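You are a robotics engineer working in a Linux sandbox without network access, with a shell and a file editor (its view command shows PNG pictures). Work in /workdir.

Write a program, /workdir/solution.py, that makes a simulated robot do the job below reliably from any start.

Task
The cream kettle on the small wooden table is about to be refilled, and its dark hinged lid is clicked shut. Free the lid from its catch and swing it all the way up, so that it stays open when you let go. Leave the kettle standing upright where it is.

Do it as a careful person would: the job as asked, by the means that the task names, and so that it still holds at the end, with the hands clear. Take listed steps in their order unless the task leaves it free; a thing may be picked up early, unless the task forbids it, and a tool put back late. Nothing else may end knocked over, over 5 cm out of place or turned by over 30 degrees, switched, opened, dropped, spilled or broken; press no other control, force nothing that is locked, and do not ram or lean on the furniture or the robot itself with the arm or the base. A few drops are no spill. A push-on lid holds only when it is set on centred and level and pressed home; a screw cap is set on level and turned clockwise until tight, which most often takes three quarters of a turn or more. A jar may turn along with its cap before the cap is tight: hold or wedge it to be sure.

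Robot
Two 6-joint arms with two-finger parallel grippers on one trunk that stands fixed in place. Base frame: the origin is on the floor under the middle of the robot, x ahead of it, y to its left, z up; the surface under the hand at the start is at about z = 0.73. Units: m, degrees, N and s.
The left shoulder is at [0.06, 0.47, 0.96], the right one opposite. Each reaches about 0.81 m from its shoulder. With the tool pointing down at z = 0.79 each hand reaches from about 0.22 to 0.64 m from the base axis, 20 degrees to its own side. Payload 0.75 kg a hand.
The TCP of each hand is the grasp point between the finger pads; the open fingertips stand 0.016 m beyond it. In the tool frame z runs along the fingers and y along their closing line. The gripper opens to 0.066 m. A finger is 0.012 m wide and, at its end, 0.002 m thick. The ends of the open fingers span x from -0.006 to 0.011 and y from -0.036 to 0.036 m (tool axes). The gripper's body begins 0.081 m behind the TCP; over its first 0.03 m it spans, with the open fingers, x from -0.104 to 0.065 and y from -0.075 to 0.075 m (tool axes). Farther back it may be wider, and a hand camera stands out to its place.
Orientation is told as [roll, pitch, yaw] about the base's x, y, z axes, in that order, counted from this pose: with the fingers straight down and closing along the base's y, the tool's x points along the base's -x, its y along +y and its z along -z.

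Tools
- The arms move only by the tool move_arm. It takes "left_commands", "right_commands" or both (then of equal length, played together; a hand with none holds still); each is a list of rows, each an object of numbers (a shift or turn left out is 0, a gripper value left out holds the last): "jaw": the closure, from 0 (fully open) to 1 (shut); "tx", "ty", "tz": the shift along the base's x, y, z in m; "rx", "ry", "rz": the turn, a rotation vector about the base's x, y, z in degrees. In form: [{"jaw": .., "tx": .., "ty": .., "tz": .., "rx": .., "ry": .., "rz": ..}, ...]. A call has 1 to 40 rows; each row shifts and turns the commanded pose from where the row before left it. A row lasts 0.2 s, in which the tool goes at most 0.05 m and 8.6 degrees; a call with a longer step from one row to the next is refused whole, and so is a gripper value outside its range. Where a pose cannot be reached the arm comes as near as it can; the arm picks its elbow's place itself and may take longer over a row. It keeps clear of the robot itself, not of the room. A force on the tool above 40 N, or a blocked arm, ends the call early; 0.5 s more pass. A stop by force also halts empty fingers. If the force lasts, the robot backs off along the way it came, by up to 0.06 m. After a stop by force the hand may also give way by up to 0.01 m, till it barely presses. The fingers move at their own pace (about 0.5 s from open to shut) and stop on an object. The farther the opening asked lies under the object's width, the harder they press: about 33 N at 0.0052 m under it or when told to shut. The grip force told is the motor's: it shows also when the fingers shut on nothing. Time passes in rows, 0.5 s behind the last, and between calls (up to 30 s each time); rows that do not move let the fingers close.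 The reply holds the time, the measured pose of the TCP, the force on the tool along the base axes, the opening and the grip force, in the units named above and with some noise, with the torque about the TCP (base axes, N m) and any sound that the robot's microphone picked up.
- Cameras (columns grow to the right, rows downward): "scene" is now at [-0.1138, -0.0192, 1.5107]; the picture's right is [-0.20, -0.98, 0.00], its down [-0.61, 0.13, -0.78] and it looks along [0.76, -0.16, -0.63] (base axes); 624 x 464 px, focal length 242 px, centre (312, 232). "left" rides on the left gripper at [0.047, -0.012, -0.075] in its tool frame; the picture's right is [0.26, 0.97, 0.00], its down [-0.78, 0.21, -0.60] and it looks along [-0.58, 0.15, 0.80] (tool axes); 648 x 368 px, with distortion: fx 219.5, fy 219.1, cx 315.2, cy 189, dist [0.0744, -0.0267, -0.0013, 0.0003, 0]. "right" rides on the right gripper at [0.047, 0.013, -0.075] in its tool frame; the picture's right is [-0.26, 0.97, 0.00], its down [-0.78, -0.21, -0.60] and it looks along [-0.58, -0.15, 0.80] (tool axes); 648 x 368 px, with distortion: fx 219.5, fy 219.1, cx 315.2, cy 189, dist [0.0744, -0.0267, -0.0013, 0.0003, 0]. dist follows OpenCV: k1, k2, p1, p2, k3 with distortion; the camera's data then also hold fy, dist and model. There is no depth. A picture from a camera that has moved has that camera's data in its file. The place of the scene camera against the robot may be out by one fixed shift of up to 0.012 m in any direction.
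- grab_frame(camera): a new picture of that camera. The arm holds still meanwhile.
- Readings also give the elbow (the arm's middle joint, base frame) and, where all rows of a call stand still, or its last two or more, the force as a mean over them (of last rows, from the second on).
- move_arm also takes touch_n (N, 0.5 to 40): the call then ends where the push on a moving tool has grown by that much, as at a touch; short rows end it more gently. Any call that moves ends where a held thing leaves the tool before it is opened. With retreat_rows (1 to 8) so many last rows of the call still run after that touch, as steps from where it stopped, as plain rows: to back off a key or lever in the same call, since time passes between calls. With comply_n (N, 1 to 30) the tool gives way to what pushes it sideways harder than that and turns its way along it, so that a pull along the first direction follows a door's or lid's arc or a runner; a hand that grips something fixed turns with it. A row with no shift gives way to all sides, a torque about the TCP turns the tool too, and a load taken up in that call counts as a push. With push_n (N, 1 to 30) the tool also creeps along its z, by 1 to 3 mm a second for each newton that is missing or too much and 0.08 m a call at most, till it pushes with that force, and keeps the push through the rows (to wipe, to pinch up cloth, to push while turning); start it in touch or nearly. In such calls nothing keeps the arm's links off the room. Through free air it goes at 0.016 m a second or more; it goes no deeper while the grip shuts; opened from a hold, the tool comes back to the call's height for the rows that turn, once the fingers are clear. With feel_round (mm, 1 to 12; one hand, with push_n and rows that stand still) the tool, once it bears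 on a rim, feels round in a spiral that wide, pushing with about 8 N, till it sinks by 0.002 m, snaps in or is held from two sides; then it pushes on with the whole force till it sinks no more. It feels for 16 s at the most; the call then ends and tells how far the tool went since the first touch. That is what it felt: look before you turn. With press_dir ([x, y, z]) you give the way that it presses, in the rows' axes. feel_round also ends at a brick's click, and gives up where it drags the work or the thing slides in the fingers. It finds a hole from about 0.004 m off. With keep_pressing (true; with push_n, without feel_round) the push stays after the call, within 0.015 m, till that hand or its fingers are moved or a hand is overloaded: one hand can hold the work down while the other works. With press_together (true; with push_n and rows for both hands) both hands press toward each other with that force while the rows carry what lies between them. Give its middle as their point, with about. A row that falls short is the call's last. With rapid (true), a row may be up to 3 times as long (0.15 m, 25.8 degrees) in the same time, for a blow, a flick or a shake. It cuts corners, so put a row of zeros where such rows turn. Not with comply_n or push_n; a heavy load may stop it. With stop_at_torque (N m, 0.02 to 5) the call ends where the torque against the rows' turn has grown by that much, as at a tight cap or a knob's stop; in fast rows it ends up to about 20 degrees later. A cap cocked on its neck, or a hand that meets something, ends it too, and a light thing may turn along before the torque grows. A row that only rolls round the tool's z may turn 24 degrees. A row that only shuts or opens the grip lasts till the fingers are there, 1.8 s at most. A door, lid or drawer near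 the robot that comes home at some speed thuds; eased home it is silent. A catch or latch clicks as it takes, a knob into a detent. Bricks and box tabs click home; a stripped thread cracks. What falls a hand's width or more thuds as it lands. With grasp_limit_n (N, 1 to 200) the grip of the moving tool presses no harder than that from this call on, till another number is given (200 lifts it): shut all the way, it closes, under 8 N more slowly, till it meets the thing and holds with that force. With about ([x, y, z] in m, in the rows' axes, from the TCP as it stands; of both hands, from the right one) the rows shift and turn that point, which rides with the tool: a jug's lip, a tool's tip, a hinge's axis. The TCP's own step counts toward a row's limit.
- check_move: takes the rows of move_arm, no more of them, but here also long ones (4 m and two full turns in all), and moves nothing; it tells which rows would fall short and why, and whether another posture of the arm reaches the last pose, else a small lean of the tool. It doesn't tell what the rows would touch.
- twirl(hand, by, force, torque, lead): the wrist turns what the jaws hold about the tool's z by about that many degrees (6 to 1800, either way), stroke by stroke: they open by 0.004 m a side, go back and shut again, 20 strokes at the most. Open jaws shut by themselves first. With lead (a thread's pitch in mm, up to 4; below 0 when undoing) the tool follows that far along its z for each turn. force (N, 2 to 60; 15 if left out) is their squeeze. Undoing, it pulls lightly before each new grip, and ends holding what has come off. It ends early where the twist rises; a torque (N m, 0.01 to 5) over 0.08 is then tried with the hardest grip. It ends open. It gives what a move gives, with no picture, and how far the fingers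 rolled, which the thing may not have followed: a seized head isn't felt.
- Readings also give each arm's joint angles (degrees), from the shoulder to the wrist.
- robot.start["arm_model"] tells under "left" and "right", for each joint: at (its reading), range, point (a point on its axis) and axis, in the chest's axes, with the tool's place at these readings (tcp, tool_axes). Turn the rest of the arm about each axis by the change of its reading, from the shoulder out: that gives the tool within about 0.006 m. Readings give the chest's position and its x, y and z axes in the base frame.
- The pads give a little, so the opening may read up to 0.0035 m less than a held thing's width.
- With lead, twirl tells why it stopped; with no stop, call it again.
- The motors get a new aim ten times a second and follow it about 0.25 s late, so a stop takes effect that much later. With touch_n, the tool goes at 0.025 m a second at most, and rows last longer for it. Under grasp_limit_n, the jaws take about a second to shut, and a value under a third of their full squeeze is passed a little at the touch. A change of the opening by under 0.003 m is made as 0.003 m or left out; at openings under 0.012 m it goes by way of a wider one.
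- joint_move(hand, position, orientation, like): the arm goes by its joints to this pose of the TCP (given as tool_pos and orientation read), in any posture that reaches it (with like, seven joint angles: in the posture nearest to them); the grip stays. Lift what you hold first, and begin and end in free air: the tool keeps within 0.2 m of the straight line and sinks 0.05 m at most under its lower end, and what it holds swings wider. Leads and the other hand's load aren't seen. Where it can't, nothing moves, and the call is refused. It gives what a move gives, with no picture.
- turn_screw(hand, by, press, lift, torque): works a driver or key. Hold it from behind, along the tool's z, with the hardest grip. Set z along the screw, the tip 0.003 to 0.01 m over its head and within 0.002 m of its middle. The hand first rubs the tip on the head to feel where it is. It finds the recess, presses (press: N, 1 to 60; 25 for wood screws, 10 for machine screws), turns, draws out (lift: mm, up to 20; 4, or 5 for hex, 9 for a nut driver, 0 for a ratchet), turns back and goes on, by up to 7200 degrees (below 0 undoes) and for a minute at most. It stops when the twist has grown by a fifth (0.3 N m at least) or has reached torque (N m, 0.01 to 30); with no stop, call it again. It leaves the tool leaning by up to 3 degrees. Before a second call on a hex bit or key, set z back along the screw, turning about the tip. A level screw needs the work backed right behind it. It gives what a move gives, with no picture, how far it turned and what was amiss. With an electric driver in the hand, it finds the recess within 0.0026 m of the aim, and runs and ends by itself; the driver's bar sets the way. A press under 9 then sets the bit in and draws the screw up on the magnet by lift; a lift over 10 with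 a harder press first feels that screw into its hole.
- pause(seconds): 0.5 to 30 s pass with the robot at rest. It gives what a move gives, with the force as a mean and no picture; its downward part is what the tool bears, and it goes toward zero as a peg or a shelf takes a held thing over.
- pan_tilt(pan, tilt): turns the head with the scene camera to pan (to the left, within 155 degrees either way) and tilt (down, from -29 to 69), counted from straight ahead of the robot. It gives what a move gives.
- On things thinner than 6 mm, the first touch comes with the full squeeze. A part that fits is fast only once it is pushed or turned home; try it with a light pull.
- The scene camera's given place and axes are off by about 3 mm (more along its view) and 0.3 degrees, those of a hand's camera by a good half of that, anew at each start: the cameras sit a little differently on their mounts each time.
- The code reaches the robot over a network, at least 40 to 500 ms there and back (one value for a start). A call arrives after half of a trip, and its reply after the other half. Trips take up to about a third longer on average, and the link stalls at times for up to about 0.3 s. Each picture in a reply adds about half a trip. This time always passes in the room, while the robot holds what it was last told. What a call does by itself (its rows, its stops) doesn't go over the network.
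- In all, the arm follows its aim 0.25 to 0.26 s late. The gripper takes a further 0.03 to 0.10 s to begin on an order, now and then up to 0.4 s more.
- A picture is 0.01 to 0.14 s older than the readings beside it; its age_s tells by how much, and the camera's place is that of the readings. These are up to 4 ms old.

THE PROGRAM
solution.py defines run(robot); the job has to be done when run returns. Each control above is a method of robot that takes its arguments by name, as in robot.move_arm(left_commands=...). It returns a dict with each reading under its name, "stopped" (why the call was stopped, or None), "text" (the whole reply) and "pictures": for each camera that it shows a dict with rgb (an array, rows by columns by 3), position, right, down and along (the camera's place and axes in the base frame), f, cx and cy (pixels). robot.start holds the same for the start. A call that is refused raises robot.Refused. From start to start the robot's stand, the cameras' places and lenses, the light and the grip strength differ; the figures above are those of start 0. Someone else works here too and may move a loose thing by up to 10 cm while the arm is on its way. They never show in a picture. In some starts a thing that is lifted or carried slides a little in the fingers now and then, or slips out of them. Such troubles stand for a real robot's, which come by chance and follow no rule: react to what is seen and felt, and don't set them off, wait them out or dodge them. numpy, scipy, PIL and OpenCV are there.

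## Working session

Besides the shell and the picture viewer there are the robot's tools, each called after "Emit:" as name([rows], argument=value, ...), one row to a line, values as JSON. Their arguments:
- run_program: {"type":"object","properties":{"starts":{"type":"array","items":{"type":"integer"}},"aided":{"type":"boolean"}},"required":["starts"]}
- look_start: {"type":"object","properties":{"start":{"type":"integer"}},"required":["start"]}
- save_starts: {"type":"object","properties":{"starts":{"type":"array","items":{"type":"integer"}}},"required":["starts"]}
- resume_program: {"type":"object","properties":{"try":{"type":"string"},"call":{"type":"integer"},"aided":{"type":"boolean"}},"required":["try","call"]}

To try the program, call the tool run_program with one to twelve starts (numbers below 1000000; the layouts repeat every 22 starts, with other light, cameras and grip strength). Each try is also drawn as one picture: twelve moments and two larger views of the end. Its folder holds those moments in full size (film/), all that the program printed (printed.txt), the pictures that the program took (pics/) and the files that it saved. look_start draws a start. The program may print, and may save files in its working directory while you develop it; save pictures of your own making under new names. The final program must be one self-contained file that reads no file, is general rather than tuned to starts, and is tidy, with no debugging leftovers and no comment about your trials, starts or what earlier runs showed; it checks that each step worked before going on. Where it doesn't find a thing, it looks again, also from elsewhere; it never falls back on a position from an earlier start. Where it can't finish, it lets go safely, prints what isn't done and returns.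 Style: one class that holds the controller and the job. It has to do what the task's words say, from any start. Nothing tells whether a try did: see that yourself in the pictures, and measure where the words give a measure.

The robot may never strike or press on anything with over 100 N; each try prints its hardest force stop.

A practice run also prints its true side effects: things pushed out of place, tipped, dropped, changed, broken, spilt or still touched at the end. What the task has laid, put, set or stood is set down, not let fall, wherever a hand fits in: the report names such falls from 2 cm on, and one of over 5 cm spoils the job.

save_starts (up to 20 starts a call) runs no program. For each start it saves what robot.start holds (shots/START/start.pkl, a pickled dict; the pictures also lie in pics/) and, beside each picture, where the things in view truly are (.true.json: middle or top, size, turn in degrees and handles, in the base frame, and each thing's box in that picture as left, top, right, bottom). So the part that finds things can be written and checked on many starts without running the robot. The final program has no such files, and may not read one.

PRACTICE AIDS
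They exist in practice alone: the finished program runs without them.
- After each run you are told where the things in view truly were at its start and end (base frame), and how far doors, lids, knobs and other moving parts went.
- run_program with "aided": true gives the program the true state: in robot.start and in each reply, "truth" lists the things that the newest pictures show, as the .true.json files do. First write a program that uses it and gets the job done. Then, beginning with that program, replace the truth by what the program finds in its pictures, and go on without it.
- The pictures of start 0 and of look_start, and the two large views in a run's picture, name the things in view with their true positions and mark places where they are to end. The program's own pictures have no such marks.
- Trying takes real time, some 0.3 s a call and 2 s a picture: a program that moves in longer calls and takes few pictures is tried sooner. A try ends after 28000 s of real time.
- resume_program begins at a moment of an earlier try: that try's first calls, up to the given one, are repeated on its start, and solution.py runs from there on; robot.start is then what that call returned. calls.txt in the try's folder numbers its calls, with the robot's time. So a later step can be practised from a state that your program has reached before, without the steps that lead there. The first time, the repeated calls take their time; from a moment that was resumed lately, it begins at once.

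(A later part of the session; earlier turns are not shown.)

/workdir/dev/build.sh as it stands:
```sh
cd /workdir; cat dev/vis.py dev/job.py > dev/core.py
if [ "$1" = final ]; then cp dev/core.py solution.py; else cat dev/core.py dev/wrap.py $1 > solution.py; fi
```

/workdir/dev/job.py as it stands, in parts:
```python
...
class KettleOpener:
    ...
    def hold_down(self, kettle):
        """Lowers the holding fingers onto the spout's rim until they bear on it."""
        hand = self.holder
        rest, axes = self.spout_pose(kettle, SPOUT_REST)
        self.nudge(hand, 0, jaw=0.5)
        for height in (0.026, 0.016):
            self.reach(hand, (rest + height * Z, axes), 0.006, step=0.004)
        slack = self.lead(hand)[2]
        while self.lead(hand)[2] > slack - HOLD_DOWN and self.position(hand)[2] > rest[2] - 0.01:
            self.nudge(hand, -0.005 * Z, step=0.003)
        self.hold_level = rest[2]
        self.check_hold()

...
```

```bash
cd /workdir; cat dev/vis.py
```

```text
"""Opens a kettle's hinged lid. The kettle is found by fitting its outline to the cameras' pictures."""

import cv2
import numpy as np
from scipy.ndimage import map_coordinates
from scipy.optimize import least_squares
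from scipy.spatial.transform import Rotation

X, Y, Z = np.eye(3)

# The kettle's own frame: origin in the middle of its foot, x toward the
# handle, z up. The lid opens by a positive turn about y. Lengths in m.
TABLE_HEIGHT = 0.73
HINGE = np.array([0.061, 0.0, 0.199])
KNOB = np.array([-0.0137, 0.0, 0.222])
LID_STOP = 82.0
LID_FRONT = -0.0405
BODY_PROFILE = [(0.070, 0.006), (0.078, 0.018), (0.0772, 0.04), (0.0729, 0.08),
                (0.0668, 0.135), (0.060, 0.193)]
LID_PROFILE = [(0.058, 0.1996), (0.058, 0.2016), (0.052, 0.204), (0.0435, 0.206),
               (0.029, 0.2085), (0.0145, 0.2101), (0.001, 0.2106)]
KNOB_PROFILE = [(0.0072, -0.0046), (0.0108, -0.0028), (0.012, 0.0),
                (0.0108, 0.003), (0.0078, 0.0046)]
HANDLE_PATH = [(0.06, 0.1783), (0.105, 0.1783), (0.1215, 0.162), (0.1263, 0.0622),
               (0.1057, 0.0412), (0.075, 0.0412)]

# An estimate is a vector: the kettle's place, its yaw, the lid's angle, and the
# rotation vector by which the camera truly differs from its reading (degrees).
PLACE, YAW, LID, SKEW = slice(0, 3), 3, 4, slice(5, 8)


def turn(axis, degrees=1.0):
    """Matrix of a turn about an axis whose length scales the angle."""
    return Rotation.from_rotvec(np.radians(degrees) * np.asarray(axis)).as_matrix()


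def lathe(profile, centre=(0, 0, 0), sides=48):
    """Vertices of a solid turned about z from its (radius, height) profile."""
    angles = np.linspace(0, 2 * np.pi, sides, endpoint=False)
    return np.array([(r * np.cos(a), r * np.sin(a), z)
                     for r, z in profile for a in angles]) + centre


def kettle_parts():
    """The kettle as convex parts: name, vertices, whether it swings with the lid."""
    lid = lathe(LID_PROFILE, sides=72)
    front = lid[:, 0] < LID_FRONT
    chord = np.sqrt((lid[front, :2] ** 2).sum(1) - LID_FRONT ** 2)
    lid[front, :2] = np.c_[np.full(len(chord), LID_FRONT), np.sign(lid[front, 1]) * chord]
    spout = [(x, side * y, z) for side in (-1, 1) for x, y, z in
             [(-0.082, 0.006, 0.199), (-0.04, 0.047, 0.198), (-0.045, 0.04, 0.16), (-0.066, 0, 0.15)]]
    pin = lathe([(0.0036, -0.016), (0.0036, 0.016)], sides=12)[:, [0, 2, 1]] + HINGE
    ball = lathe([(0.011 * np.cos(a), 0.011 * np.sin(a)) for a in np.linspace(-1.5, 1.5, 9)], sides=16)
    joints = [ball + (x, 0, z) for x, z in HANDLE_PATH]
    return [("body", lathe(BODY_PROFILE), False),
            ("spout", np.array(spout), False),
            ("pin", pin, False),
            ("lid", lid, True),
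            ("knob", lathe(KNOB_PROFILE, KNOB, 24), True),
            ("stem", lathe([(0.005, -0.013), (0.005, -0.003)], KNOB, 12), True),
            *[("handle", np.vstack(pair), False) for pair in zip(joints, joints[1:])]]


PARTS = kettle_parts()


def swung(points, angle):
    """Points of the shut lid, with the lid opened by that angle."""
    return (points - HINGE) @ turn(Y, angle).T + HINGE


def to_base(estimate, points):
    return points @ turn(Z, estimate[YAW]).T + estimate[PLACE]


def to_camera(view, estimate, points, on_lid=False):
    points = np.where(np.reshape(on_lid, (-1, 1)), swung(points, estimate[LID]), points)
    as_read = (to_base(estimate, points) - view["pivot"]) @ turn(estimate[SKEW]) + view["pivot"]
    return (as_read - view["position"]) @ view["axes"].T


def to_pixels(view, points):
    x, y = points[:, 0] / points[:, 2], points[:, 1] / points[:, 2]
    k1, k2, p1, p2, k3 = view.get("dist", np.zeros(5))
    r2 = np.minimum(x * x + y * y, 3.0)
    gain = 1 + r2 * (k1 + r2 * (k2 + r2 * k3))
    column = x * gain + 2 * p1 * x * y + p2 * (r2 + 2 * x * x)
    row = y * gain + 2 * p2 * x * y + p1 * (r2 + 2 * y * y)
    return np.c_[view["f"] * column + view["cx"], view.get("fy", view["f"]) * row + view["cy"]] - 0.5


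def make_view(picture, tool=None):
    """A picture made ready for fitting. With tool (position, axes, opening) it is
    a hand camera's, which pivots about the TCP and is partly hidden by the fingers."""
    rgb = cv2.GaussianBlur(picture["rgb"].astype(np.float32), (0, 0), 0.8) + 10
    view = dict(picture, position=np.array(picture["position"]),
                axes=np.array([picture["right"], picture["down"], picture["along"]]),
                light=np.log(rgb.mean(2)), warmth=np.log(rgb[..., 0] / rgb[..., 2]),
                free=np.pad(np.ones(np.subtract(rgb.shape[:2], 8), np.uint8), 4))
    view["pivot"] = view["position"]
    if tool:
        view["pivot"], axes, opening = tool
        finger = np.array([(0.010, -0.002, 0.018), (-0.006, -0.002, 0.018), (0.010, 0.004, 0.018),
                           (0.022, 0.03, -0.035), (0.022, -0.002, -0.035), (-0.02, -0.002, -0.06),
                           (0.022, 0.04, -0.055), (0.022, -0.002, -0.06)]) + Y * opening / 2
        for side in (-1, 1):
            corners = (finger * (1, side, 1)) @ axes.T + view["pivot"] - view["position"]
            pixels = to_pixels(view, corners @ view["axes"].T)
            cv2.fillConvexPoly(view["free"], cv2.convexHull(pixels.astype(np.int32)), 0)
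    return view


def sample(image, pixels):
    return map_coordinates(image, [pixels[..., 1], pixels[..., 0]], order=1, mode="nearest")


def covers(hull, points):
    """Which of the points lie in a convex polygon, or right at its border."""
    sides = np.roll(hull, -1, 0) - hull
    outward = np.c_[sides[:, 1], -sides[:, 0]] / np.linalg.norm(sides, axis=1)[:, None]
    return (points @ outward.T - (hull * outward).sum(1)).max(1) < 0.001


def outline(view, estimate):
    """Points along the kettle's silhouette as the estimate predicts it."""
    hulls, rims = [], []
    for name, vertices, on_lid in PARTS:
        seen = to_camera(view, estimate, vertices, on_lid)
        ahead = np.flatnonzero(seen[:, 2] > 0.015)
        if len(ahead) < 4:
            continue
        flat = (seen[ahead, :2] / seen[ahead, 2:]).astype(np.float32)
        corners = cv2.convexHull(flat * 1000, returnPoints=False)[:, 0]
        hulls.append(flat[corners])
        loop = ahead[np.r_[corners, corners[0]]]
        pixels = to_pixels(view, seen[loop])
        run = np.r_[0, np.cumsum(np.minimum(np.linalg.norm(np.diff(pixels, axis=0), axis=1), 150))]
        spacing = np.clip(run[-1] / 120, 1.5, 6)
        at = np.interp(np.arange(spacing / 2, run[-1], spacing), run, np.arange(len(run)))
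        first, share = loop[at.astype(int)], at[:, None] % 1
        along = vertices[loop[at.astype(int) + 1]] - vertices[first]
        rims.append((name, on_lid, vertices[first] + share * along, along))
    points = np.vstack([rim[2] for rim in rims] or [np.zeros((0, 3))])
    along = np.vstack([rim[3] for rim in rims] or [np.zeros((0, 3))])
    part = np.repeat(np.arange(len(rims)), [len(rim[2]) for rim in rims])
    names = np.array([rim[0] for rim in rims], str)[part]
    on_lid = np.array([rim[1] for rim in rims], bool)[part]
    seen = to_camera(view, estimate, points, on_lid)
    pixels = to_pixels(view, seen)
    tangents = to_pixels(view, to_camera(view, estimate, points + 0.01 * along, on_lid)) - pixels
    normals = tangents[:, ::-1] * (1, -1) / (np.linalg.norm(tangents, axis=1)[:, None] + 1e-12)
    keep = (sample(view["free"], pixels) > 0) & (names != "spout")
    keep &= (names != "body") | (points[:, 2] < 0.185)
    for index, hull in enumerate(hulls):
        keep &= (part == index) | ~covers(hull, seen[:, :2] / seen[:, 2:])
    return dict(points=points[keep], on_lid=on_lid[keep], names=names[keep],
                pixels=pixels[keep], normals=normals[keep])


def edge_strength(edge, light_step, warmth_step):
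    """How well steps outward across the outline suit it: the wood is warmer
    than the cream body, and nearly everything is lighter than the dark parts."""
    warmer = np.maximum(warmth_step, 0)
    return np.where((edge["names"] == "body")[:, None], np.hypot(1.5 * warmer, 0.7 * light_step),
                    np.hypot(np.maximum(light_step, 0), 0.7 * warmer))


def nearest_edges(view, edge, reach):
    """For each outline point, the offset (px) along its normal to the best edge
    within reach, and a weight from 0 to 1."""
    offsets = np.arange(-reach - 1, reach + 1.01, 0.5)
    line = edge["pixels"][:, None] + offsets[:, None] * edge["normals"][:, None]
    light, warmth = sample(view["light"], line), sample(view["warmth"], line)
    strength = edge_strength(edge, light[:, 4:] - light[:, :-4], warmth[:, 4:] - warmth[:, :-4])
    offsets = offsets[2:-2]
    best = (strength * np.exp(-0.5 * (offsets / reach) ** 2)).argmax(1)
    rows, inner = np.arange(len(best)), np.clip(best, 1, len(offsets) - 2)
    before, peak, after = (strength[rows, inner + k] for k in (-1, 0, 1))
    vertex = 0.5 * (before - after) / np.minimum(before - 2 * peak + after, -1e-9)
    weight = np.clip(peak / 0.15, 0, 1) * (peak > 0.04) * (best == inner)
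    return offsets[inner] + 0.5 * np.clip(vertex, -1, 1), weight


def solve(view, estimate, prior, spread, edge, misfit):
    """The estimate near the prior that makes misfit(the outline's pixels) least."""
    def residuals(change):
        pixels = to_pixels(view, to_camera(view, prior + change * spread, edge["points"], edge["on_lid"]))
        return np.r_[misfit(pixels), change]
    return prior + spread * least_squares(residuals, (estimate - prior) / spread, max_nfev=8).x


def refine(view, estimate, prior, spread, reaches):
    """Draws the outline onto the picture's edges, searching ever closer. Returns the
    estimate and the share of its outline that lies on an edge."""
    for reach in reaches:
        edge = outline(view, estimate)
        if len(edge["points"]) < 30:
            return estimate, 0.0
        offset, weight = nearest_edges(view, edge, reach)

        def misfit(pixels):
            miss = ((pixels - edge["pixels"]) * edge["normals"]).sum(1) - offset
            return weight * np.sign(miss) * np.sqrt(np.log1p((miss / max(reach / 5, 0.7)) ** 2))
        estimate = solve(view, estimate, prior, spread, edge, misfit)
    offset, weight = nearest_edges(view, outline(view, estimate), 4)
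    return estimate, float(np.mean((weight > 0.3) * np.exp(-0.5 * (offset / 1.2) ** 2)))


def gradients(view, blur):
    """Gradients of light and warmth, softly limited to the length 1."""
    fields = []
    for image, faint in ((view["light"], 0.06), (view["warmth"], 0.04)):
        field = np.dstack(np.gradient(cv2.GaussianBlur(image, (0, 0), blur))[::-1]) * blur
        fields.append(field / np.sqrt((field ** 2).sum(2, keepdims=True) + (faint / 2) ** 2))
    return np.dstack(fields) * view["free"][..., None]


def best_shift(fields, edge, reach, step):
    """The shift of the outline in the picture that best agrees with the gradients."""
    if len(edge["points"]) < 10:
        return 0.0, np.zeros(2)
    shifts = np.mgrid[-reach:reach + 1:step, -reach:reach + 1:step].reshape(2, -1).T
    pixels = np.rint(edge["pixels"]).astype(int)[:, None] + shifts
    pixels = np.clip(pixels, 0, np.subtract(fields.shape[1::-1], 1))
    found = fields[pixels[..., 1], pixels[..., 0]].reshape(*pixels.shape[:2], 2, 2)
    light, warmth = np.einsum("psfk,pk->fps", found, edge["normals"].astype(np.float32)) ** 3
    score = np.where((edge["names"] == "body")[:, None], 0.7 * warmth + 0.3 * abs(light),
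                     0.7 * light + 0.3 * np.maximum(warmth, 0)).mean(0)
    return score.max(), shifts[score.argmax()]


def search(view, guesses, spread, blur, reach, step, keep):
    """The most promising of the guesses, each moved to where its outline agrees best."""
    fields = gradients(view, blur)
    tried = []
    for guess in guesses:
        edge = outline(view, guess)
        tried.append((*best_shift(fields, edge, reach, step), guess, edge))
    tried.sort(key=lambda entry: -entry[0])
    return [solve(view, guess, guess, spread, edge, lambda pixels: (pixels - edge["pixels"] - shift).ravel() / 4)
            for _, shift, guess, edge in tried[:keep]]


def changed(estimate, index, value):
    result = estimate.copy()
    result[index] = value
    return result


def find_on_table(view):
    """Looks for the kettle all over the table in a picture of the scene camera."""
    slide = np.array([0.05, 0.05, 1e-4, 0.01, 0.01, 0.01, 0.01, 0.01])
    spread = np.array([0.02, 0.02, 0.008, 15, 15, 0.1, 0.1, 0.1])
    grid = [np.array([x, y, TABLE_HEIGHT, yaw, 0, 0, 0, 0]) for yaw in (-90, 90)
            for x in np.arange(0.22, 0.6, 0.07) for y in np.arange(-0.28, 0.3, 0.07)]

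    def best_fit(guesses):
        """The fit with the most outline on edges, less what lies on none."""
        fits = [refine(view, guess, guess, spread, (4, 3, 3)) for guess in guesses]
        return max(fits, key=lambda fit: (fit[1] - 0.5) * len(outline(view, fit[0])["points"]))

    facing = []
    for rough in search(view, grid, slide, 1.5, 16, 2, 3):
        for angle in (0, LID_STOP):
            turned = [changed(rough, [YAW, LID], (yaw, angle)) for yaw in range(-180, 180, 10)]
            facing += search(view, turned, slide, 1.0, 3, 1, 2)
    body, _ = best_fit(facing)
    return best_fit(changed(body, LID, angle) for angle in np.linspace(0, LID_STOP, 13))


def find_near(view, prior, spread, reach):
    """Looks for the kettle in a hand camera's picture, within reach (px) of the prior."""
    guesses = [prior + np.r_[0, 0, rise, 0, 0, roll * view["axes"][2]]
               for rise in (-spread[2], 0, spread[2]) for roll in np.array([-1.5, 0, 1.5]) * spread[5]]
    fits = [refine(view, guess, prior, spread, (12, 8, 6, 4, 3))
            for guess in [prior] + search(view, guesses, spread, 2.5, reach, 3, 3)]
    return max(fits, key=lambda fit: fit[1])
```

```bash
cd /workdir; cat dev/wrap.py; ls runs | tail -5; ls runs/017* | head -30; cat dev/margins.py
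```

```text
# ---- dev wrapper ----
import pickle,builtins
LOG=open('log.txt','w')
def log(*a): builtins.print(*a,file=LOG,flush=True)
def print(*a): log(*a); builtins.print(*a)
np.set_printoptions(precision=1, suppress=True, linewidth=220)
class Spy:
    def __init__(s, r): s.r=r; s.start=r.start; s.Refused=r.Refused; s.last=r.start; s.n=0; s.job=None
    def tr(s,L):
        T={t['name']:t for t in L.get('truth',[])}
        if 'kettle lid' in T and 'kettle' in T:
            return f" | lid {T['kettle lid']['now']} k {T['kettle']['centre']} {T['kettle']['yaw']} {T['kettle']['tilt']}"
        return ''
    def move_arm(s,**k):
        L=s.last=s.r.move_arm(**k); s.n+=1; h='left' if 'left_commands' in k else 'right'
        p=np.array(L[h+'_tool_pos']); extra=[x for x in L['text'].split('\n') if not x.startswith(('left','right','chest','head','time','truth'))]
        log(f"{s.n:3d} {h[0]} t{L['time']:.0f}",p*1000,'lead',(s.job.aim[h][0]-p)*1000,'F',np.round(L[h+'_force']).astype(int),'w',L[h+'_grip_width'],s.tr(L),L['stopped'] or '',extra or '')
        return L
    def pan_tilt(s,**k): s.n+=1; s.last=s.r.pan_tilt(**k); return s.last
    def pause(s,**k): s.n+=1; s.last=s.r.pause(**k); return s.last
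    def grab_frame(s,camera):
        r=s.r.grab_frame(camera=camera); s.n+=1; d=dict(s.last); d.update(r); s.snap=d
        pickle.dump(d,open(f'snap_{s.n:03d}_{camera}.pkl','wb')); return r
def spy_on(robot):
    global find_near, find_on_table
    spy=Spy(robot); fn,ft=find_near,find_on_table
    def rep(tag,e,q):
        T={t['name']:t for t in spy.snap.get('truth',[])}
        err=(to_base(e,HINGE)-T['kettle lid']['pivot'])*1000 if 'kettle lid' in T else ''
        log(f'{spy.n:3d} SEE',tag,e[:3]*1000,e[3:],'q %.2f'%q,'err',err); pickle.dump(e,open(f'est_{spy.n:03d}.pkl','wb')); return e,q
    find_near=lambda *a: rep('hand',*fn(*a))
    find_on_table=lambda *a: rep('scene',*ft(*a))
    job=spy.job=KettleOpener(spy)
    for name in ('approach_spout','grip_knob','hold_down','free_catch','swing_open','let_go'):
        def wrapped(*a,f=getattr(job,name),name=name):
            log('--',name); r=f(*a)
            if name=='hold_down': log('   rest miss %.1f'%(1000*(job.position(job.holder)[2]-job.hold_level)))
            if name in SNAPS: spy.grab_frame(SNAPS[name])
            return r
        setattr(job,name,wrapped)
    la=job.lid_angle
    def lid_angle(k):
        a=la(k); log('   felt angle',a); return a
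    job.lid_angle=lid_angle
    return job
SNAPS={'grip_knob':'left','hold_down':'right'}
def run(robot):
    spy_on(robot).run()

016_start109
016_start110
016_start111
017_start103
017_start104
runs/017_start103:
calls.txt
est_003.pkl
est_005.pkl
est_007.pkl
est_009.pkl
est_010.pkl
est_023.pkl
est_025.pkl
est_027.pkl
est_061.pkl
film
film.png
log.txt
pics
printed.txt
snap_003_scene.pkl
snap_005_right.pkl
snap_007_right.pkl
snap_009_right.pkl
snap_010_scene.pkl
snap_021_right.pkl
snap_023_left.pkl
snap_025_left.pkl
snap_027_left.pkl
snap_032_left.pkl
snap_061_scene.pkl
solution.py

runs/017_start104:
import sys,re,glob,numpy as np
num=r'[-\d.]+'
for d in sys.argv[1:]:
    L=open(d+'/log.txt').read().split('\n');sec='';q={};mv={};felt=[];rest=[];first={}
    for l in L:
        if l.startswith('-- '): sec=l[3:]
        m=re.search(r'SEE (\w+) .* q ([\d.]+) err (.*)',l)
        if m:
            q.setdefault(sec if m[1]=='hand' else 'scene',[]).append(float(m[2]))
            if m[1]=='hand' and sec not in first and m[3]: first[sec]=np.linalg.norm([float(x) for x in re.findall(num,m[3])])
        m=re.match(r' *\d+ ([lr]) t\d+ \[(.*?)\] lead \[(.*?)\] F \[(.*?)\] w ([\d.]+)(?:.*lid (\S+) k \[.*\] \S+ (\d+))?',l)
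        if m:
            f=lambda s:[float(x) for x in s.split()]
            mv.setdefault(sec,[]).append(f(m[2])+f(m[3])+f(m[4])+[float(m[5]),float(m[6] or 'nan'),float(m[7] or 'nan')])
        if 'felt' in l: felt.append(float(l.split()[-1]))
        if 'rest miss' in l: rest.append(float(l.split()[-1]))
    A={k:np.array(v) for k,v in mv.items()};F=lambda k:np.linalg.norm(A[k][:,6:9],axis=1).max()
    s=A['swing_open'];c=A['free_catch']
    aims=felt[0]+3;lags=[]
    for a in felt[1:]:
        aims+=12 if aims<62 else 3;lags.append(aims-a)
    print(d[5:],'q sc %.2f h %.2f p %.2f'%(min(q['scene']),min(q['approach_spout']),min(q['grip_knob'])),'err %2.0f %2.0f'%(first.get('approach_spout',0),first.get('grip_knob',0)),'rest',rest,
      'lead %2.0f'%c[:,5].max(),'F hold %2.0f catch %2.0f swing %2.0f go %2.0f'%(F('hold_down'),F('free_catch'),F('swing_open'),F('let_go')),'w %.1f-%.1f'%(1000*s[:,9].min(),1000*c[:,9].max()),
      'n@stop',int((s[:,10]>81.5).sum()),'tilt',np.r_[s[:,11],c[:,11]].max(),'felt',felt[-1],'lag',np.round(lags,1).tolist())
```

```bash
cd /workdir; sed -i "s|'w',L\[h+'_grip_width'\],s.tr(L),|'w',L[h+'_grip_width'],s.tr(L),'R',L['right_grip_width'],L['right_grasp_force'],|" dev/wrap.py; cp dev/job.py dev/job_final_v1.py; sed -i 's/self.nudge(hand, 0, jaw=0.5)/self.nudge(hand, 0, jaw=0.68)/' dev/job.py; sh dev/build.sh; grep -n "jaw=0.68" solution.py; sed -n '/hold_down/,/grip_knob/p' runs/017_start104/log.txt
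```

```text
443:        self.nudge(hand, 0, jaw=0.68)
-- hold_down
 11 r t29 [ 342.8 -114.1  971.2] lead [ 2.5  3.6 -4.5] F [-4 -2  3] w 0.0331  | lid -0.0 k [0.339, -0.004, 0.828] 90.0 0  
 12 r t31 [ 340.3 -100.8  965.9] lead [ 0.9  1.7 -7.7] F [ 3 -1  6] w 0.0331  | lid -0.0 k [0.339, -0.004, 0.828] 90.0 0  
 13 r t33 [ 338.5 -102.5  952.6] lead [ 1.1  1.6 -7.6] F [2 3 6] w 0.0331  | lid -0.0 k [0.339, -0.004, 0.828] 90.0 0  
 14 r t35 [ 338.8 -102.1  947.7] lead [ 0.8  1.2 -7.7] F [1 2 6] w 0.0331  | lid -0.0 k [0.339, -0.004, 0.828] 90.0 0  
 15 r t36 [ 338.3 -102.9  941.9] lead [ 1.3  2.  -6.9] F [0 2 5] w 0.0331  | lid -0.0 k [0.339, -0.004, 0.828] 90.0 0  
 16 r t38 [ 338.8 -102.8  937.9] lead [ 0.8  1.9 -7.9] F [0 3 6] w 0.0331  | lid -0.0 k [0.339, -0.004, 0.828] 90.0 0  
 17 r t39 [ 339.5 -102.2  937.5] lead [  0.1   1.3 -12.5] F [ 0  0 10] w 0.0331  | lid -0.0 k [0.339, -0.004, 0.828] 90.0 0  
 18 r t41 [ 339.9 -101.7  937.5] lead [ -0.3   0.8 -17.5] F [ 0 -2 14] w 0.0334  | lid -0.0 k [0.339, -0.004, 0.828] 90.0 0  
 19 r t42 [ 340.5 -101.   937.4] lead [ -0.9   0.1 -22.4] F [-2 -4 18] w 0.0334  | lid -0.0 k [0.339, -0.004, 0.828] 90.0 0  
 20 r t44 [ 341.2 -100.4  937.4] lead [ -1.6  -0.5 -27.4] F [-8 -8 23] w 0.0334  | lid -0.0 k [0.339, -0.004, 0.828] 90.0 0  
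   rest miss 0.7
-- grip_knob
```

Emit:
run_program(starts=[104,103,5,12], aided=true)

```text
start 104: the program ran to its end; ended at 116 s after 57 calls; force stops 0; side effects: none; picture: runs/018_start104/film.png
truly, at the start (base frame, m): kettle lid middle [0.339, -0.032, 0.929], turned to -0.0 degrees (shut 0.0, open 82.0); kettle middle [0.339, -0.004, 0.828], turned 90.0 degrees; kettle switch middle [0.436, 0.02, 0.752], turned to -0.0 degrees (shut 0.0, open 14.0)
truly, at the end (base frame, m): kettle lid middle [0.339, 0.022, 0.986], turned to 81.8 degrees (shut 0.0, open 82.0); kettle middle [0.34, 0.0, 0.828], turned 90.0 degrees
truly, parts that move: kettle lid turns from 0 (shut) to 82 (open) degrees: -0 at the start, -0 to 82 on the way, 81.8 at the end; kettle switch turns from 0 (shut) to 14 (open) degrees: -0 at the start, -0 to -0 on the way, 0 at the end
Done: the lid stands open at about 78 degrees.

start 103: the program ran to its end; ended at 114 s after 59 calls; force stops 0; side effects: none; picture: runs/018_start103/film.png
truly, at the start (base frame, m): kettle lid middle [0.339, 0.019, 0.929], turned to -0.0 degrees (shut 0.0, open 82.0); kettle middle [0.339, 0.047, 0.828], turned 90.0 degrees; kettle switch middle [0.436, 0.071, 0.752], turned to -0.0 degrees (shut 0.0, open 14.0)
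truly, at the end (base frame, m): kettle lid middle [0.329, 0.073, 0.986], turned to 81.8 degrees (shut 0.0, open 82.0); kettle middle [0.331, 0.051, 0.828], turned 96.0 degrees
truly, parts that move: kettle lid turns from 0 (shut) to 82 (open) degrees: -0 at the start, -0 to 82 on the way, 81.8 at the end; kettle switch turns from 0 (shut) to 14 (open) degrees: -0 at the start, -0 to -0 on the way, 0 at the end
Done: the lid stands open at about 79 degrees.

start 5: the program ran to its end; ended at 117 s after 58 calls; force stops 0; side effects: none; picture: runs/018_start5/film.png
truly, at the start (base frame, m): kettle lid middle [0.339, -0.032, 0.929], turned to -0.0 degrees (shut 0.0, open 82.0); kettle middle [0.339, -0.004, 0.828], turned 90.0 degrees; kettle switch middle [0.436, 0.02, 0.752], turned to -0.0 degrees (shut 0.0, open 14.0)
truly, at the end (base frame, m): kettle lid middle [0.339, 0.021, 0.986], turned to 81.8 degrees (shut 0.0, open 82.0); kettle middle [0.34, -0.001, 0.828], turned 91.0 degrees
truly, parts that move: kettle lid turns from 0 (shut) to 82 (open) degrees: -0 at the start, -0 to 82 on the way, 81.8 at the end; kettle switch turns from 0 (shut) to 14 (open) degrees: -0 at the start, -0 to -0 on the way, 0 at the end
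Done: the lid stands open at about 80 degrees.

start 12: the program ran to its end; ended at 106 s after 57 calls; force stops 0; side effects: none; picture: runs/018_start12/film.png
truly, at the start (base frame, m): kettle lid middle [0.389, -0.031, 0.929], turned to -0.0 degrees (shut 0.0, open 82.0); kettle middle [0.389, -0.003, 0.828], turned 90.0 degrees
truly, at the end (base frame, m): kettle lid middle [0.392, 0.018, 0.986], turned to 81.8 degrees (shut 0.0, open 82.0); kettle middle [0.392, -0.004, 0.828], turned 89.0 degrees
truly, parts that move: kettle lid turns from 0 (shut) to 82 (open) degrees: -0 at the start, -0 to 82 on the way, 81.8 at the end; kettle switch turns from 0 (shut) to 14 (open) degrees: -0 at the start, -0 to -0 on the way, -0 at the end
Done: the lid stands open at about 79 degrees.
```

```bash
cd /workdir; python3 dev/margins.py runs/018*; for d in runs/018*; do echo $d; sed -n '/hold_down/,/let_go/p' $d/log.txt | grep -o " R [0-9.]* [-0-9.]*" | awk '{printf "%s/%s ", $2*1000,$3} END{print ""}'; done; sed -n '/hold_down/,/let_go/p' runs/018_start103/log.txt
```

```text
018_start103 q sc 0.84 h 0.80 p 0.73 err 19 13 rest [1.9] lead 31 F hold 18 catch 23 swing 20 go 19 w 21.7-22.6 n@stop 2 tilt 1.0 felt 87.25 lag [-1.8, -2.5, -2.5, -2.5, -2.2, -1.8, -1.2, -2.0, -1.2, -1.2, 0.2, 1.5]
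018_start104 q sc 0.85 h 0.80 p 0.81 err 11  9 rest [0.6] lead 35 F hold 27 catch 19 swing 22 go 22 w 22.8-22.8 n@stop 2 tilt 0.0 felt 80.5 lag [1.8, 1.0, 2.0, 1.0, 2.2, 1.5, 1.2, 1.8, 3.0, 5.2]
018_start12 q sc 0.87 h 0.85 p 0.70 err  4  6 rest [-0.2] lead 27 F hold 26 catch 13 swing 25 go 18 w 22.8-22.8 n@stop 2 tilt 0.0 felt 84.0 lag [-0.8, 0.2, 0.0, -0.5, -0.5, -0.5, -1.0, -1.8, -0.5, 1.5]
018_start5 q sc 0.89 h 0.88 p 0.75 err 19  7 rest [3.7] lead 27 F hold 28 catch 17 swing 29 go 20 w 22.8-22.8 n@stop 3 tilt 0.0 felt 85.75 lag [-0.2, 0.5, -1.2, -0.8, -0.8, -0.8, -1.0, -1.8, -1.2, 0.8, 3.0]
runs/018_start103
20.7/0.1 20.7/0.1 20.7/0.1 20.7/0.0 20.7/0.2 20.7/0.1 20.5/0.0 20.3/0.2 20.3/0.0 20.7/0.1 20.7/0.8 20.7/0.9 20.7/0.1 20.7/0.0 20.7/0.0 20.7/0.0 20.7/0.1 20.7/0.0 20.7/0.0 20.7/0.0 20.7/0.0 20.7/0.1 20.7/0.1 20.5/0.0 20.7/0.5 20.7/0.1 20.5/0.1 20.5/0.1 20.5/0.0 20.7/0.1 20.7/0.1 20.7/0.2 20.7/0.1 20.5/0.1 20.7/0.2 20.7/0.0 
runs/018_start104
21.3/0.1 21.3/0.0 21.3/0.0 21.3/0.1 21.3/0.1 21.3/0.1 21.3/0.1 21.3/0.1 20.9/0.1 21.3/0.3 21.3/0.1 21.3/0.4 21.3/0.5 21.3/0.7 21.3/0.4 21.3/0.1 21.3/0.0 21.3/0.0 21.3/0.0 21.3/0.1 21.3/0.1 21.3/0.0 21.3/0.2 21.3/0.0 21.3/0.1 21.3/0.0 21.3/0.0 21.3/0.0 21.3/0.1 21.3/0.1 21.3/0.0 21.3/0.1 21.3/0.1 21.3/0.0 
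runs/018_start12
20.9/0.1 20.9/0.1 20.9/0.0 20.9/0.0 20.9/0.1 20.9/0.1 21.2/0.1 21.2/0.5 21.4/0.9 21.6/2.1 21.9/2.2 21.6/2.2 21.6/2.3 21.4/1.9 21.4/1.6 21.4/2.1 21.4/1.2 21.4/1.5 21.4/0.9 21.4/1.0 21.4/1.3 21.4/0.8 21.4/1.0 21.4/1.0 21.4/1.2 21.4/1.2 21.4/0.5 21.4/1.1 21.4/1.0 21.4/0.6 21.4/0.8 21.4/1.0 20.7/0.1 20.7/0.0 
runs/018_start5
20.7/0.0 20.7/0.1 20.7/0.0 20.7/0.2 20.7/0.0 20.7/0.1 20.7/0.0 20.7/0.0 21.1/0.2 21.4/1.2 21.4/1.5 21.1/1.4 21.1/1.3 21.1/1.5 21.1/1.3 21.1/0.7 21.1/0.9 21.1/1.1 20.7/1.0 20.7/0.5 20.7/0.1 20.7/0.3 20.7/0.1 20.7/0.1 20.7/0.3 20.7/0.0 20.7/0.5 20.7/0.0 20.7/0.3 20.7/0.4 20.7/0.1 20.7/0.1 20.4/0.0 20.1/0.1 
-- hold_down
 11 r t27 [340.7 -69.8 959.2] lead [ 2.7  5.2 -3.2] F [-6 -5  3] w 0.0207  | lid -0.0 k [0.339, 0.047, 0.828] 90.0 0 R 0.0207 0.1  
 12 r t29 [334.6 -55.9 949.6] lead [ 3.4  6.3 -2.9] F [-10  -9   1] w 0.0207  | lid -0.0 k [0.339, 0.047, 0.828] 90.0 0 R 0.0207 0.1  
 13 r t31 [335.9 -54.  940.8] lead [ 2.8  5.4 -3.8] F [-6 -6  4] w 0.0207  | lid -0.0 k [0.339, 0.047, 0.828] 90.0 0 R 0.0207 0.1  
 14 r t32 [337.  -53.2 937.2] lead [ 1.7  4.6 -5.2] F [-4 -3  5] w 0.0207  | lid -0.0 k [0.339, 0.047, 0.828] 90.0 0 R 0.0207 0.0  
 15 r t34 [337.7 -52.7 933. ] lead [ 1.   4.1 -6. ] F [-2 -1  5] w 0.0207  | lid -0.0 k [0.339, 0.047, 0.828] 90.0 0 R 0.0207 0.2  
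 16 r t36 [338.8 -52.2 929.9] lead [-0.1  3.6 -7.9] F [3 3 6] w 0.0207  | lid -0.0 k [0.339, 0.047, 0.828] 90.0 0 R 0.0207 0.1  
 17 r t37 [339.  -52.2 926.2] lead [-0.3  3.6 -9.2] F [2 2 7] w 0.0205  | lid -0.0 k [0.339, 0.047, 0.828] 90.0 0 R 0.0205 0.0  
 18 r t39 [339.6 -51.5 925.9] lead [ -0.9   2.9 -13.9] F [ 1  0 10] w 0.0203  | lid -0.0 k [0.339, 0.047, 0.828] 90.0 0 R 0.0203 0.2  
 19 r t40 [340.1 -50.5 925.8] lead [ -1.4   1.9 -18.8] F [ 0 -3 12] w 0.0203  | lid -0.0 k [0.339, 0.047, 0.828] 90.0 0 R 0.0203 0.0  
 20 r t42 [340.9 -50.1 925.8] lead [ -2.2   1.5 -23.8] F [-1 -4 18] w 0.0207  | lid -0.0 k [0.339, 0.047, 0.828] 90.0 0 R 0.0207 0.1  
   rest miss 1.9
-- grip_knob
 22 l t46 [ 328.    78.1 1021.9] lead [ 4.5 -3.4  0. ] F [-10   9  -3] w 0.0659  | lid -0.0 k [0.339, 0.047, 0.828] 90.0 0 R 0.0207 0.8  
 23 SEE hand [343.2  14.  742.1] [89.4  0.   2.7 -1.2 -0.1] q 0.93 err [ 4.9 -2.  12.1]
 24 l t49 [344.7  38.4 999.7] lead [ 3.4 -4.7  1.2] F [-9 11  0] w 0.0659  | lid -0.0 k [0.339, 0.047, 0.828] 90.0 0 R 0.0207 0.9  
 25 SEE hand [344.5  15.8 740.9] [89.4  0.   4.1 -1.7 -0.9] q 0.82 err [ 6.1 -0.2 10.9]
 26 l t52 [344.3  21.5 981.9] lead [ 3.6 -4.9  1.3] F [-8 10  1] w 0.0659  | lid -0.0 k [0.339, 0.047, 0.828] 90.0 0 R 0.0207 0.1  
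 27 SEE hand [344.3  17.6 741. ] [89.4  0.   4.6 -1.3 -1.2] q 0.73 err [ 6.   1.6 11. ]
 28 l t54 [344.9  13.6 977.2] lead [ 3.  -3.3 -1.5] F [-3  4  3] w 0.0659  | lid -0.0 k [0.339, 0.047, 0.828] 90.0 0 R 0.0207 0.0  
 29 l t56 [344.9   8.8 967.9] lead [ 2.3 -3.3 -1.5] F [-2  3  4] w 0.0659  | lid -0.0 k [0.339, 0.047, 0.828] 90.0 0 R 0.0207 0.0  
 30 l t58 [347.3   8.7 968.1] lead [-0.1 -3.2 -1.7] F [-5  6  1] w 0.0226  | lid -0.0 k [0.339, 0.047, 0.828] 90.0 0 R 0.0207 0.0  
-- free_catch
 32 l t60 [347.2   8.8 968.2] lead [ 0.1 -2.3  3.2] F [-2  0 -3] w 0.0226  | lid 0.0 k [0.339, 0.047, 0.828] 90.0 0 R 0.0207 0.1  
 33 l t62 [347.    9.1 968.4] lead [ 0.3 -1.6  8. ] F [ 2 -4 -5] w 0.0226  | lid 0.1 k [0.339, 0.047, 0.828] 90.0 0 R 0.0207 0.0  
 34 l t63 [346.9   9.2 968.5] lead [ 0.4 -0.7 12.9] F [ 2 -8 -8] w 0.0226  | lid 0.1 k [0.339, 0.047, 0.828] 90.0 0 R 0.0207 0.0  
 35 l t65 [346.3  10.1 969. ] lead [ 1.  -0.6 17.4] F [  4 -10 -11] w 0.0226  | lid 0.1 k [0.339, 0.048, 0.828] 90.0 0 R 0.0207 0.0  
 36 l t66 [346.   10.6 969.4] lead [ 1.3 -0.1 22. ] F [  6 -13 -12] w 0.0226  | lid 0.1 k [0.339, 0.048, 0.828] 90.0 1 R 0.0207 0.0  
 37 l t68 [345.1  11.6 970. ] lead [ 2.2 -0.1 26.4] F [  4 -11 -16] w 0.0226  | lid 0.2 k [0.338, 0.048, 0.829] 90.0 1 R 0.0207 0.1  
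 38 l t69 [344.7  12.2 970.8] lead [ 2.6  0.3 30.6] F [  5 -13 -18] w 0.0226  | lid 0.2 k [0.338, 0.049, 0.829] 91.0 1 R 0.0207 0.1  
 39 l t71 [347.   16.1 984.9] lead [ 0.3 -2.6 21.5] F [ 4 -3 -9] w 0.0226  | lid 12.6 k [0.339, 0.048, 0.828] 91.0 0 R 0.0205 0.0  
-- swing_open
   felt angle 13.75
 40 l t74 [ 350.9   32.5 1000.6] lead [-6.4 -2.4 11.2] F [ 14 -13  -3] w 0.0226  | lid 28.1 k [0.34, 0.048, 0.828] 91.0 0 R 0.0207 0.5  
   felt angle 30.5
 41 l t76 [ 351.5   46.5 1010.2] lead [-6.9 -3.2 11.1] F [ 16 -12  -3] w 0.0226  | lid 40.2 k [0.339, 0.048, 0.828] 91.0 0 R 0.0207 0.1  
   felt angle 43.25
 42 l t78 [ 351.8   61.4 1016.8] lead [-7.  -3.2 11.1] F [ 16 -11  -5] w 0.0226  | lid 51.5 k [0.339, 0.049, 0.828] 92.0 0 R 0.0205 0.1  
   felt angle 55.25
 43 l t80 [ 351.7   77.4 1020.1] lead [-6.8 -3.2 11.2] F [ 16 -10  -4] w 0.0226  | lid 62.8 k [0.338, 0.049, 0.828] 92.0 0 R 0.0205 0.1  
   felt angle 67.25
 44 l t81 [ 351.2   81.5 1020.6] lead [-6.2 -3.1 11. ] F [16 -8 -6] w 0.0226  | lid 65.8 k [0.338, 0.049, 0.828] 92.0 0 R 0.0205 0.0  
   felt angle 70.0
 45 l t83 [ 346.8   85.  1021.1] lead [-1.8 -2.5 10.6] F [ 9 -5 -4] w 0.022  | lid 68.7 k [0.334, 0.05, 0.829] 94.0 0 R 0.0207 0.1  
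   felt angle 72.5
 46 l t84 [ 345.7   88.5 1021.2] lead [-0.6 -1.9 10.4] F [10 -6 -4] w 0.0219  | lid 71.1 k [0.333, 0.05, 0.828] 95.0 0 R 0.0207 0.1  
   felt angle 75.0
 47 l t85 [ 344.8   93.7 1020.8] lead [ 0.3 -3.  10.4] F [ 5 -4 -3] w 0.0219  | lid 74.9 k [0.333, 0.05, 0.829] 95.0 0 R 0.0207 0.2  
   felt angle 78.75
 48 l t87 [ 343.8   97.  1020.8] lead [ 1.4 -2.2  9.9] F [ 6 -4 -3] w 0.0219  | lid 77.4 k [0.332, 0.05, 0.829] 95.0 0 R 0.0207 0.1  
   felt angle 81.0
 49 l t88 [ 342.5  101.  1020.3] lead [ 2.7 -2.1  9.7] F [ 3 -3 -3] w 0.0217  | lid 80.6 k [0.332, 0.05, 0.829] 96.0 1 R 0.0205 0.1  
   felt angle 84.0
 50 l t89 [ 342.   103.2 1019.9] lead [ 3.2 -0.3  9.3] F [ 4 -8 -4] w 0.0217  | lid 82.0 k [0.331, 0.05, 0.829] 96.0 0 R 0.0207 0.2  
   felt angle 85.5
 51 l t91 [ 341.8  105.5 1019. ] lead [3.5 1.4 9.2] F [  6 -11  -5] w 0.0217  | lid 82.0 k [0.331, 0.051, 0.828] 96.0 0 R 0.0207 0.0  
   felt angle 87.25
-- let_go
```

View /workdir/runs/018_start103/film.png

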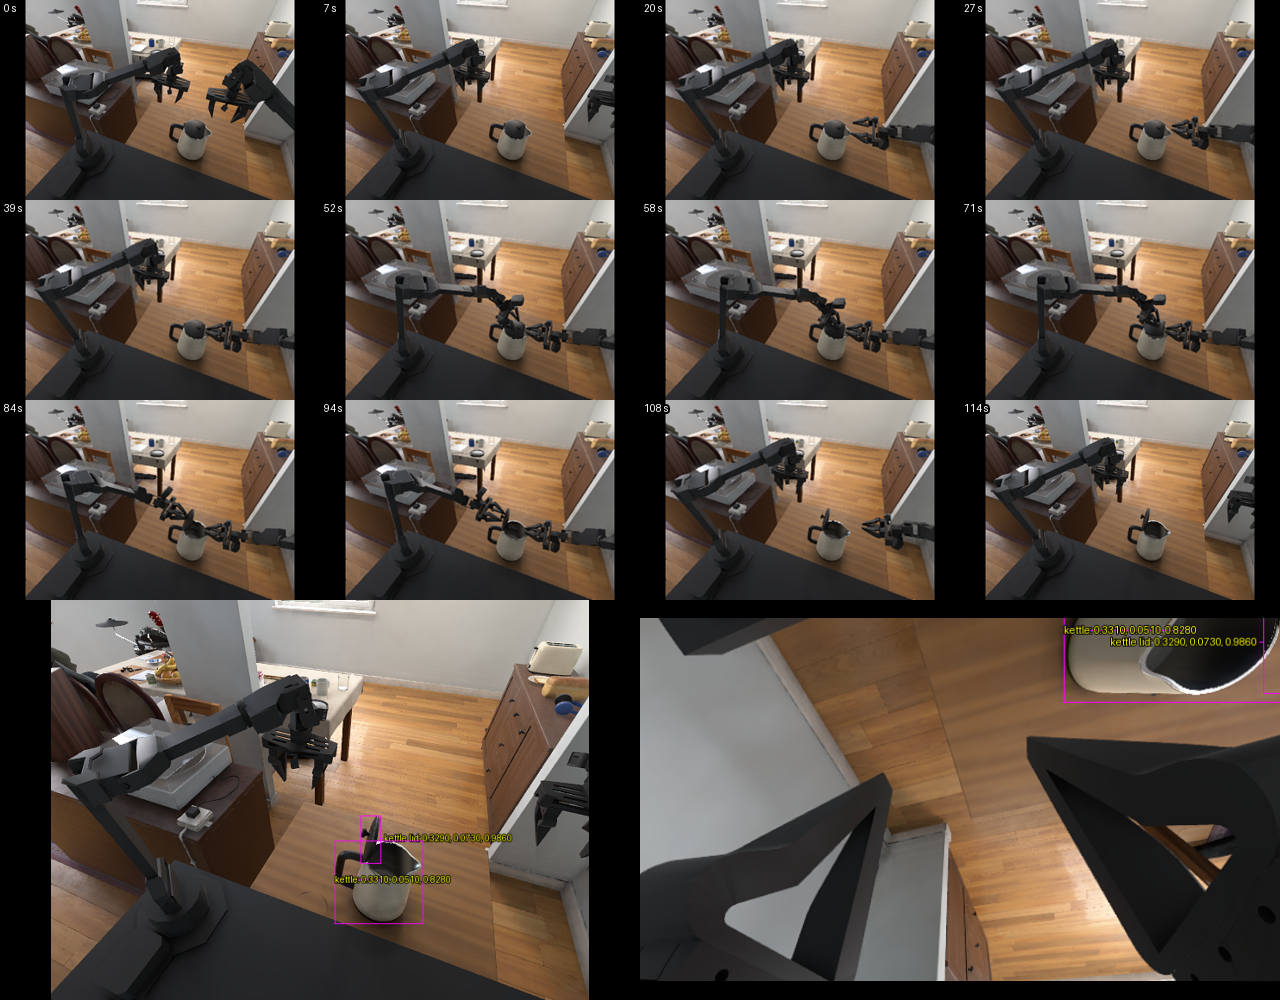

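```bash
cd /workdir; cp dev/job_final_v1.py dev/job.py; sh dev/build.sh final; md5sum solution.py dev/final_v1.py; grep -nE "open\(|pickle|truth|import " solution.py
```

```text
23218fa2f9d7badd29ba476e2930c618  solution.py
23218fa2f9d7badd29ba476e2930c618  dev/final_v1.py
3:import cv2
4:import numpy as np
5:from scipy.ndimage import map_coordinates
6:from scipy.optimize import least_squares
7:from scipy.spatial.transform import Rotation
492:    def swing_open(self, kettle):
536:        self.swing_open(at_knob)
```

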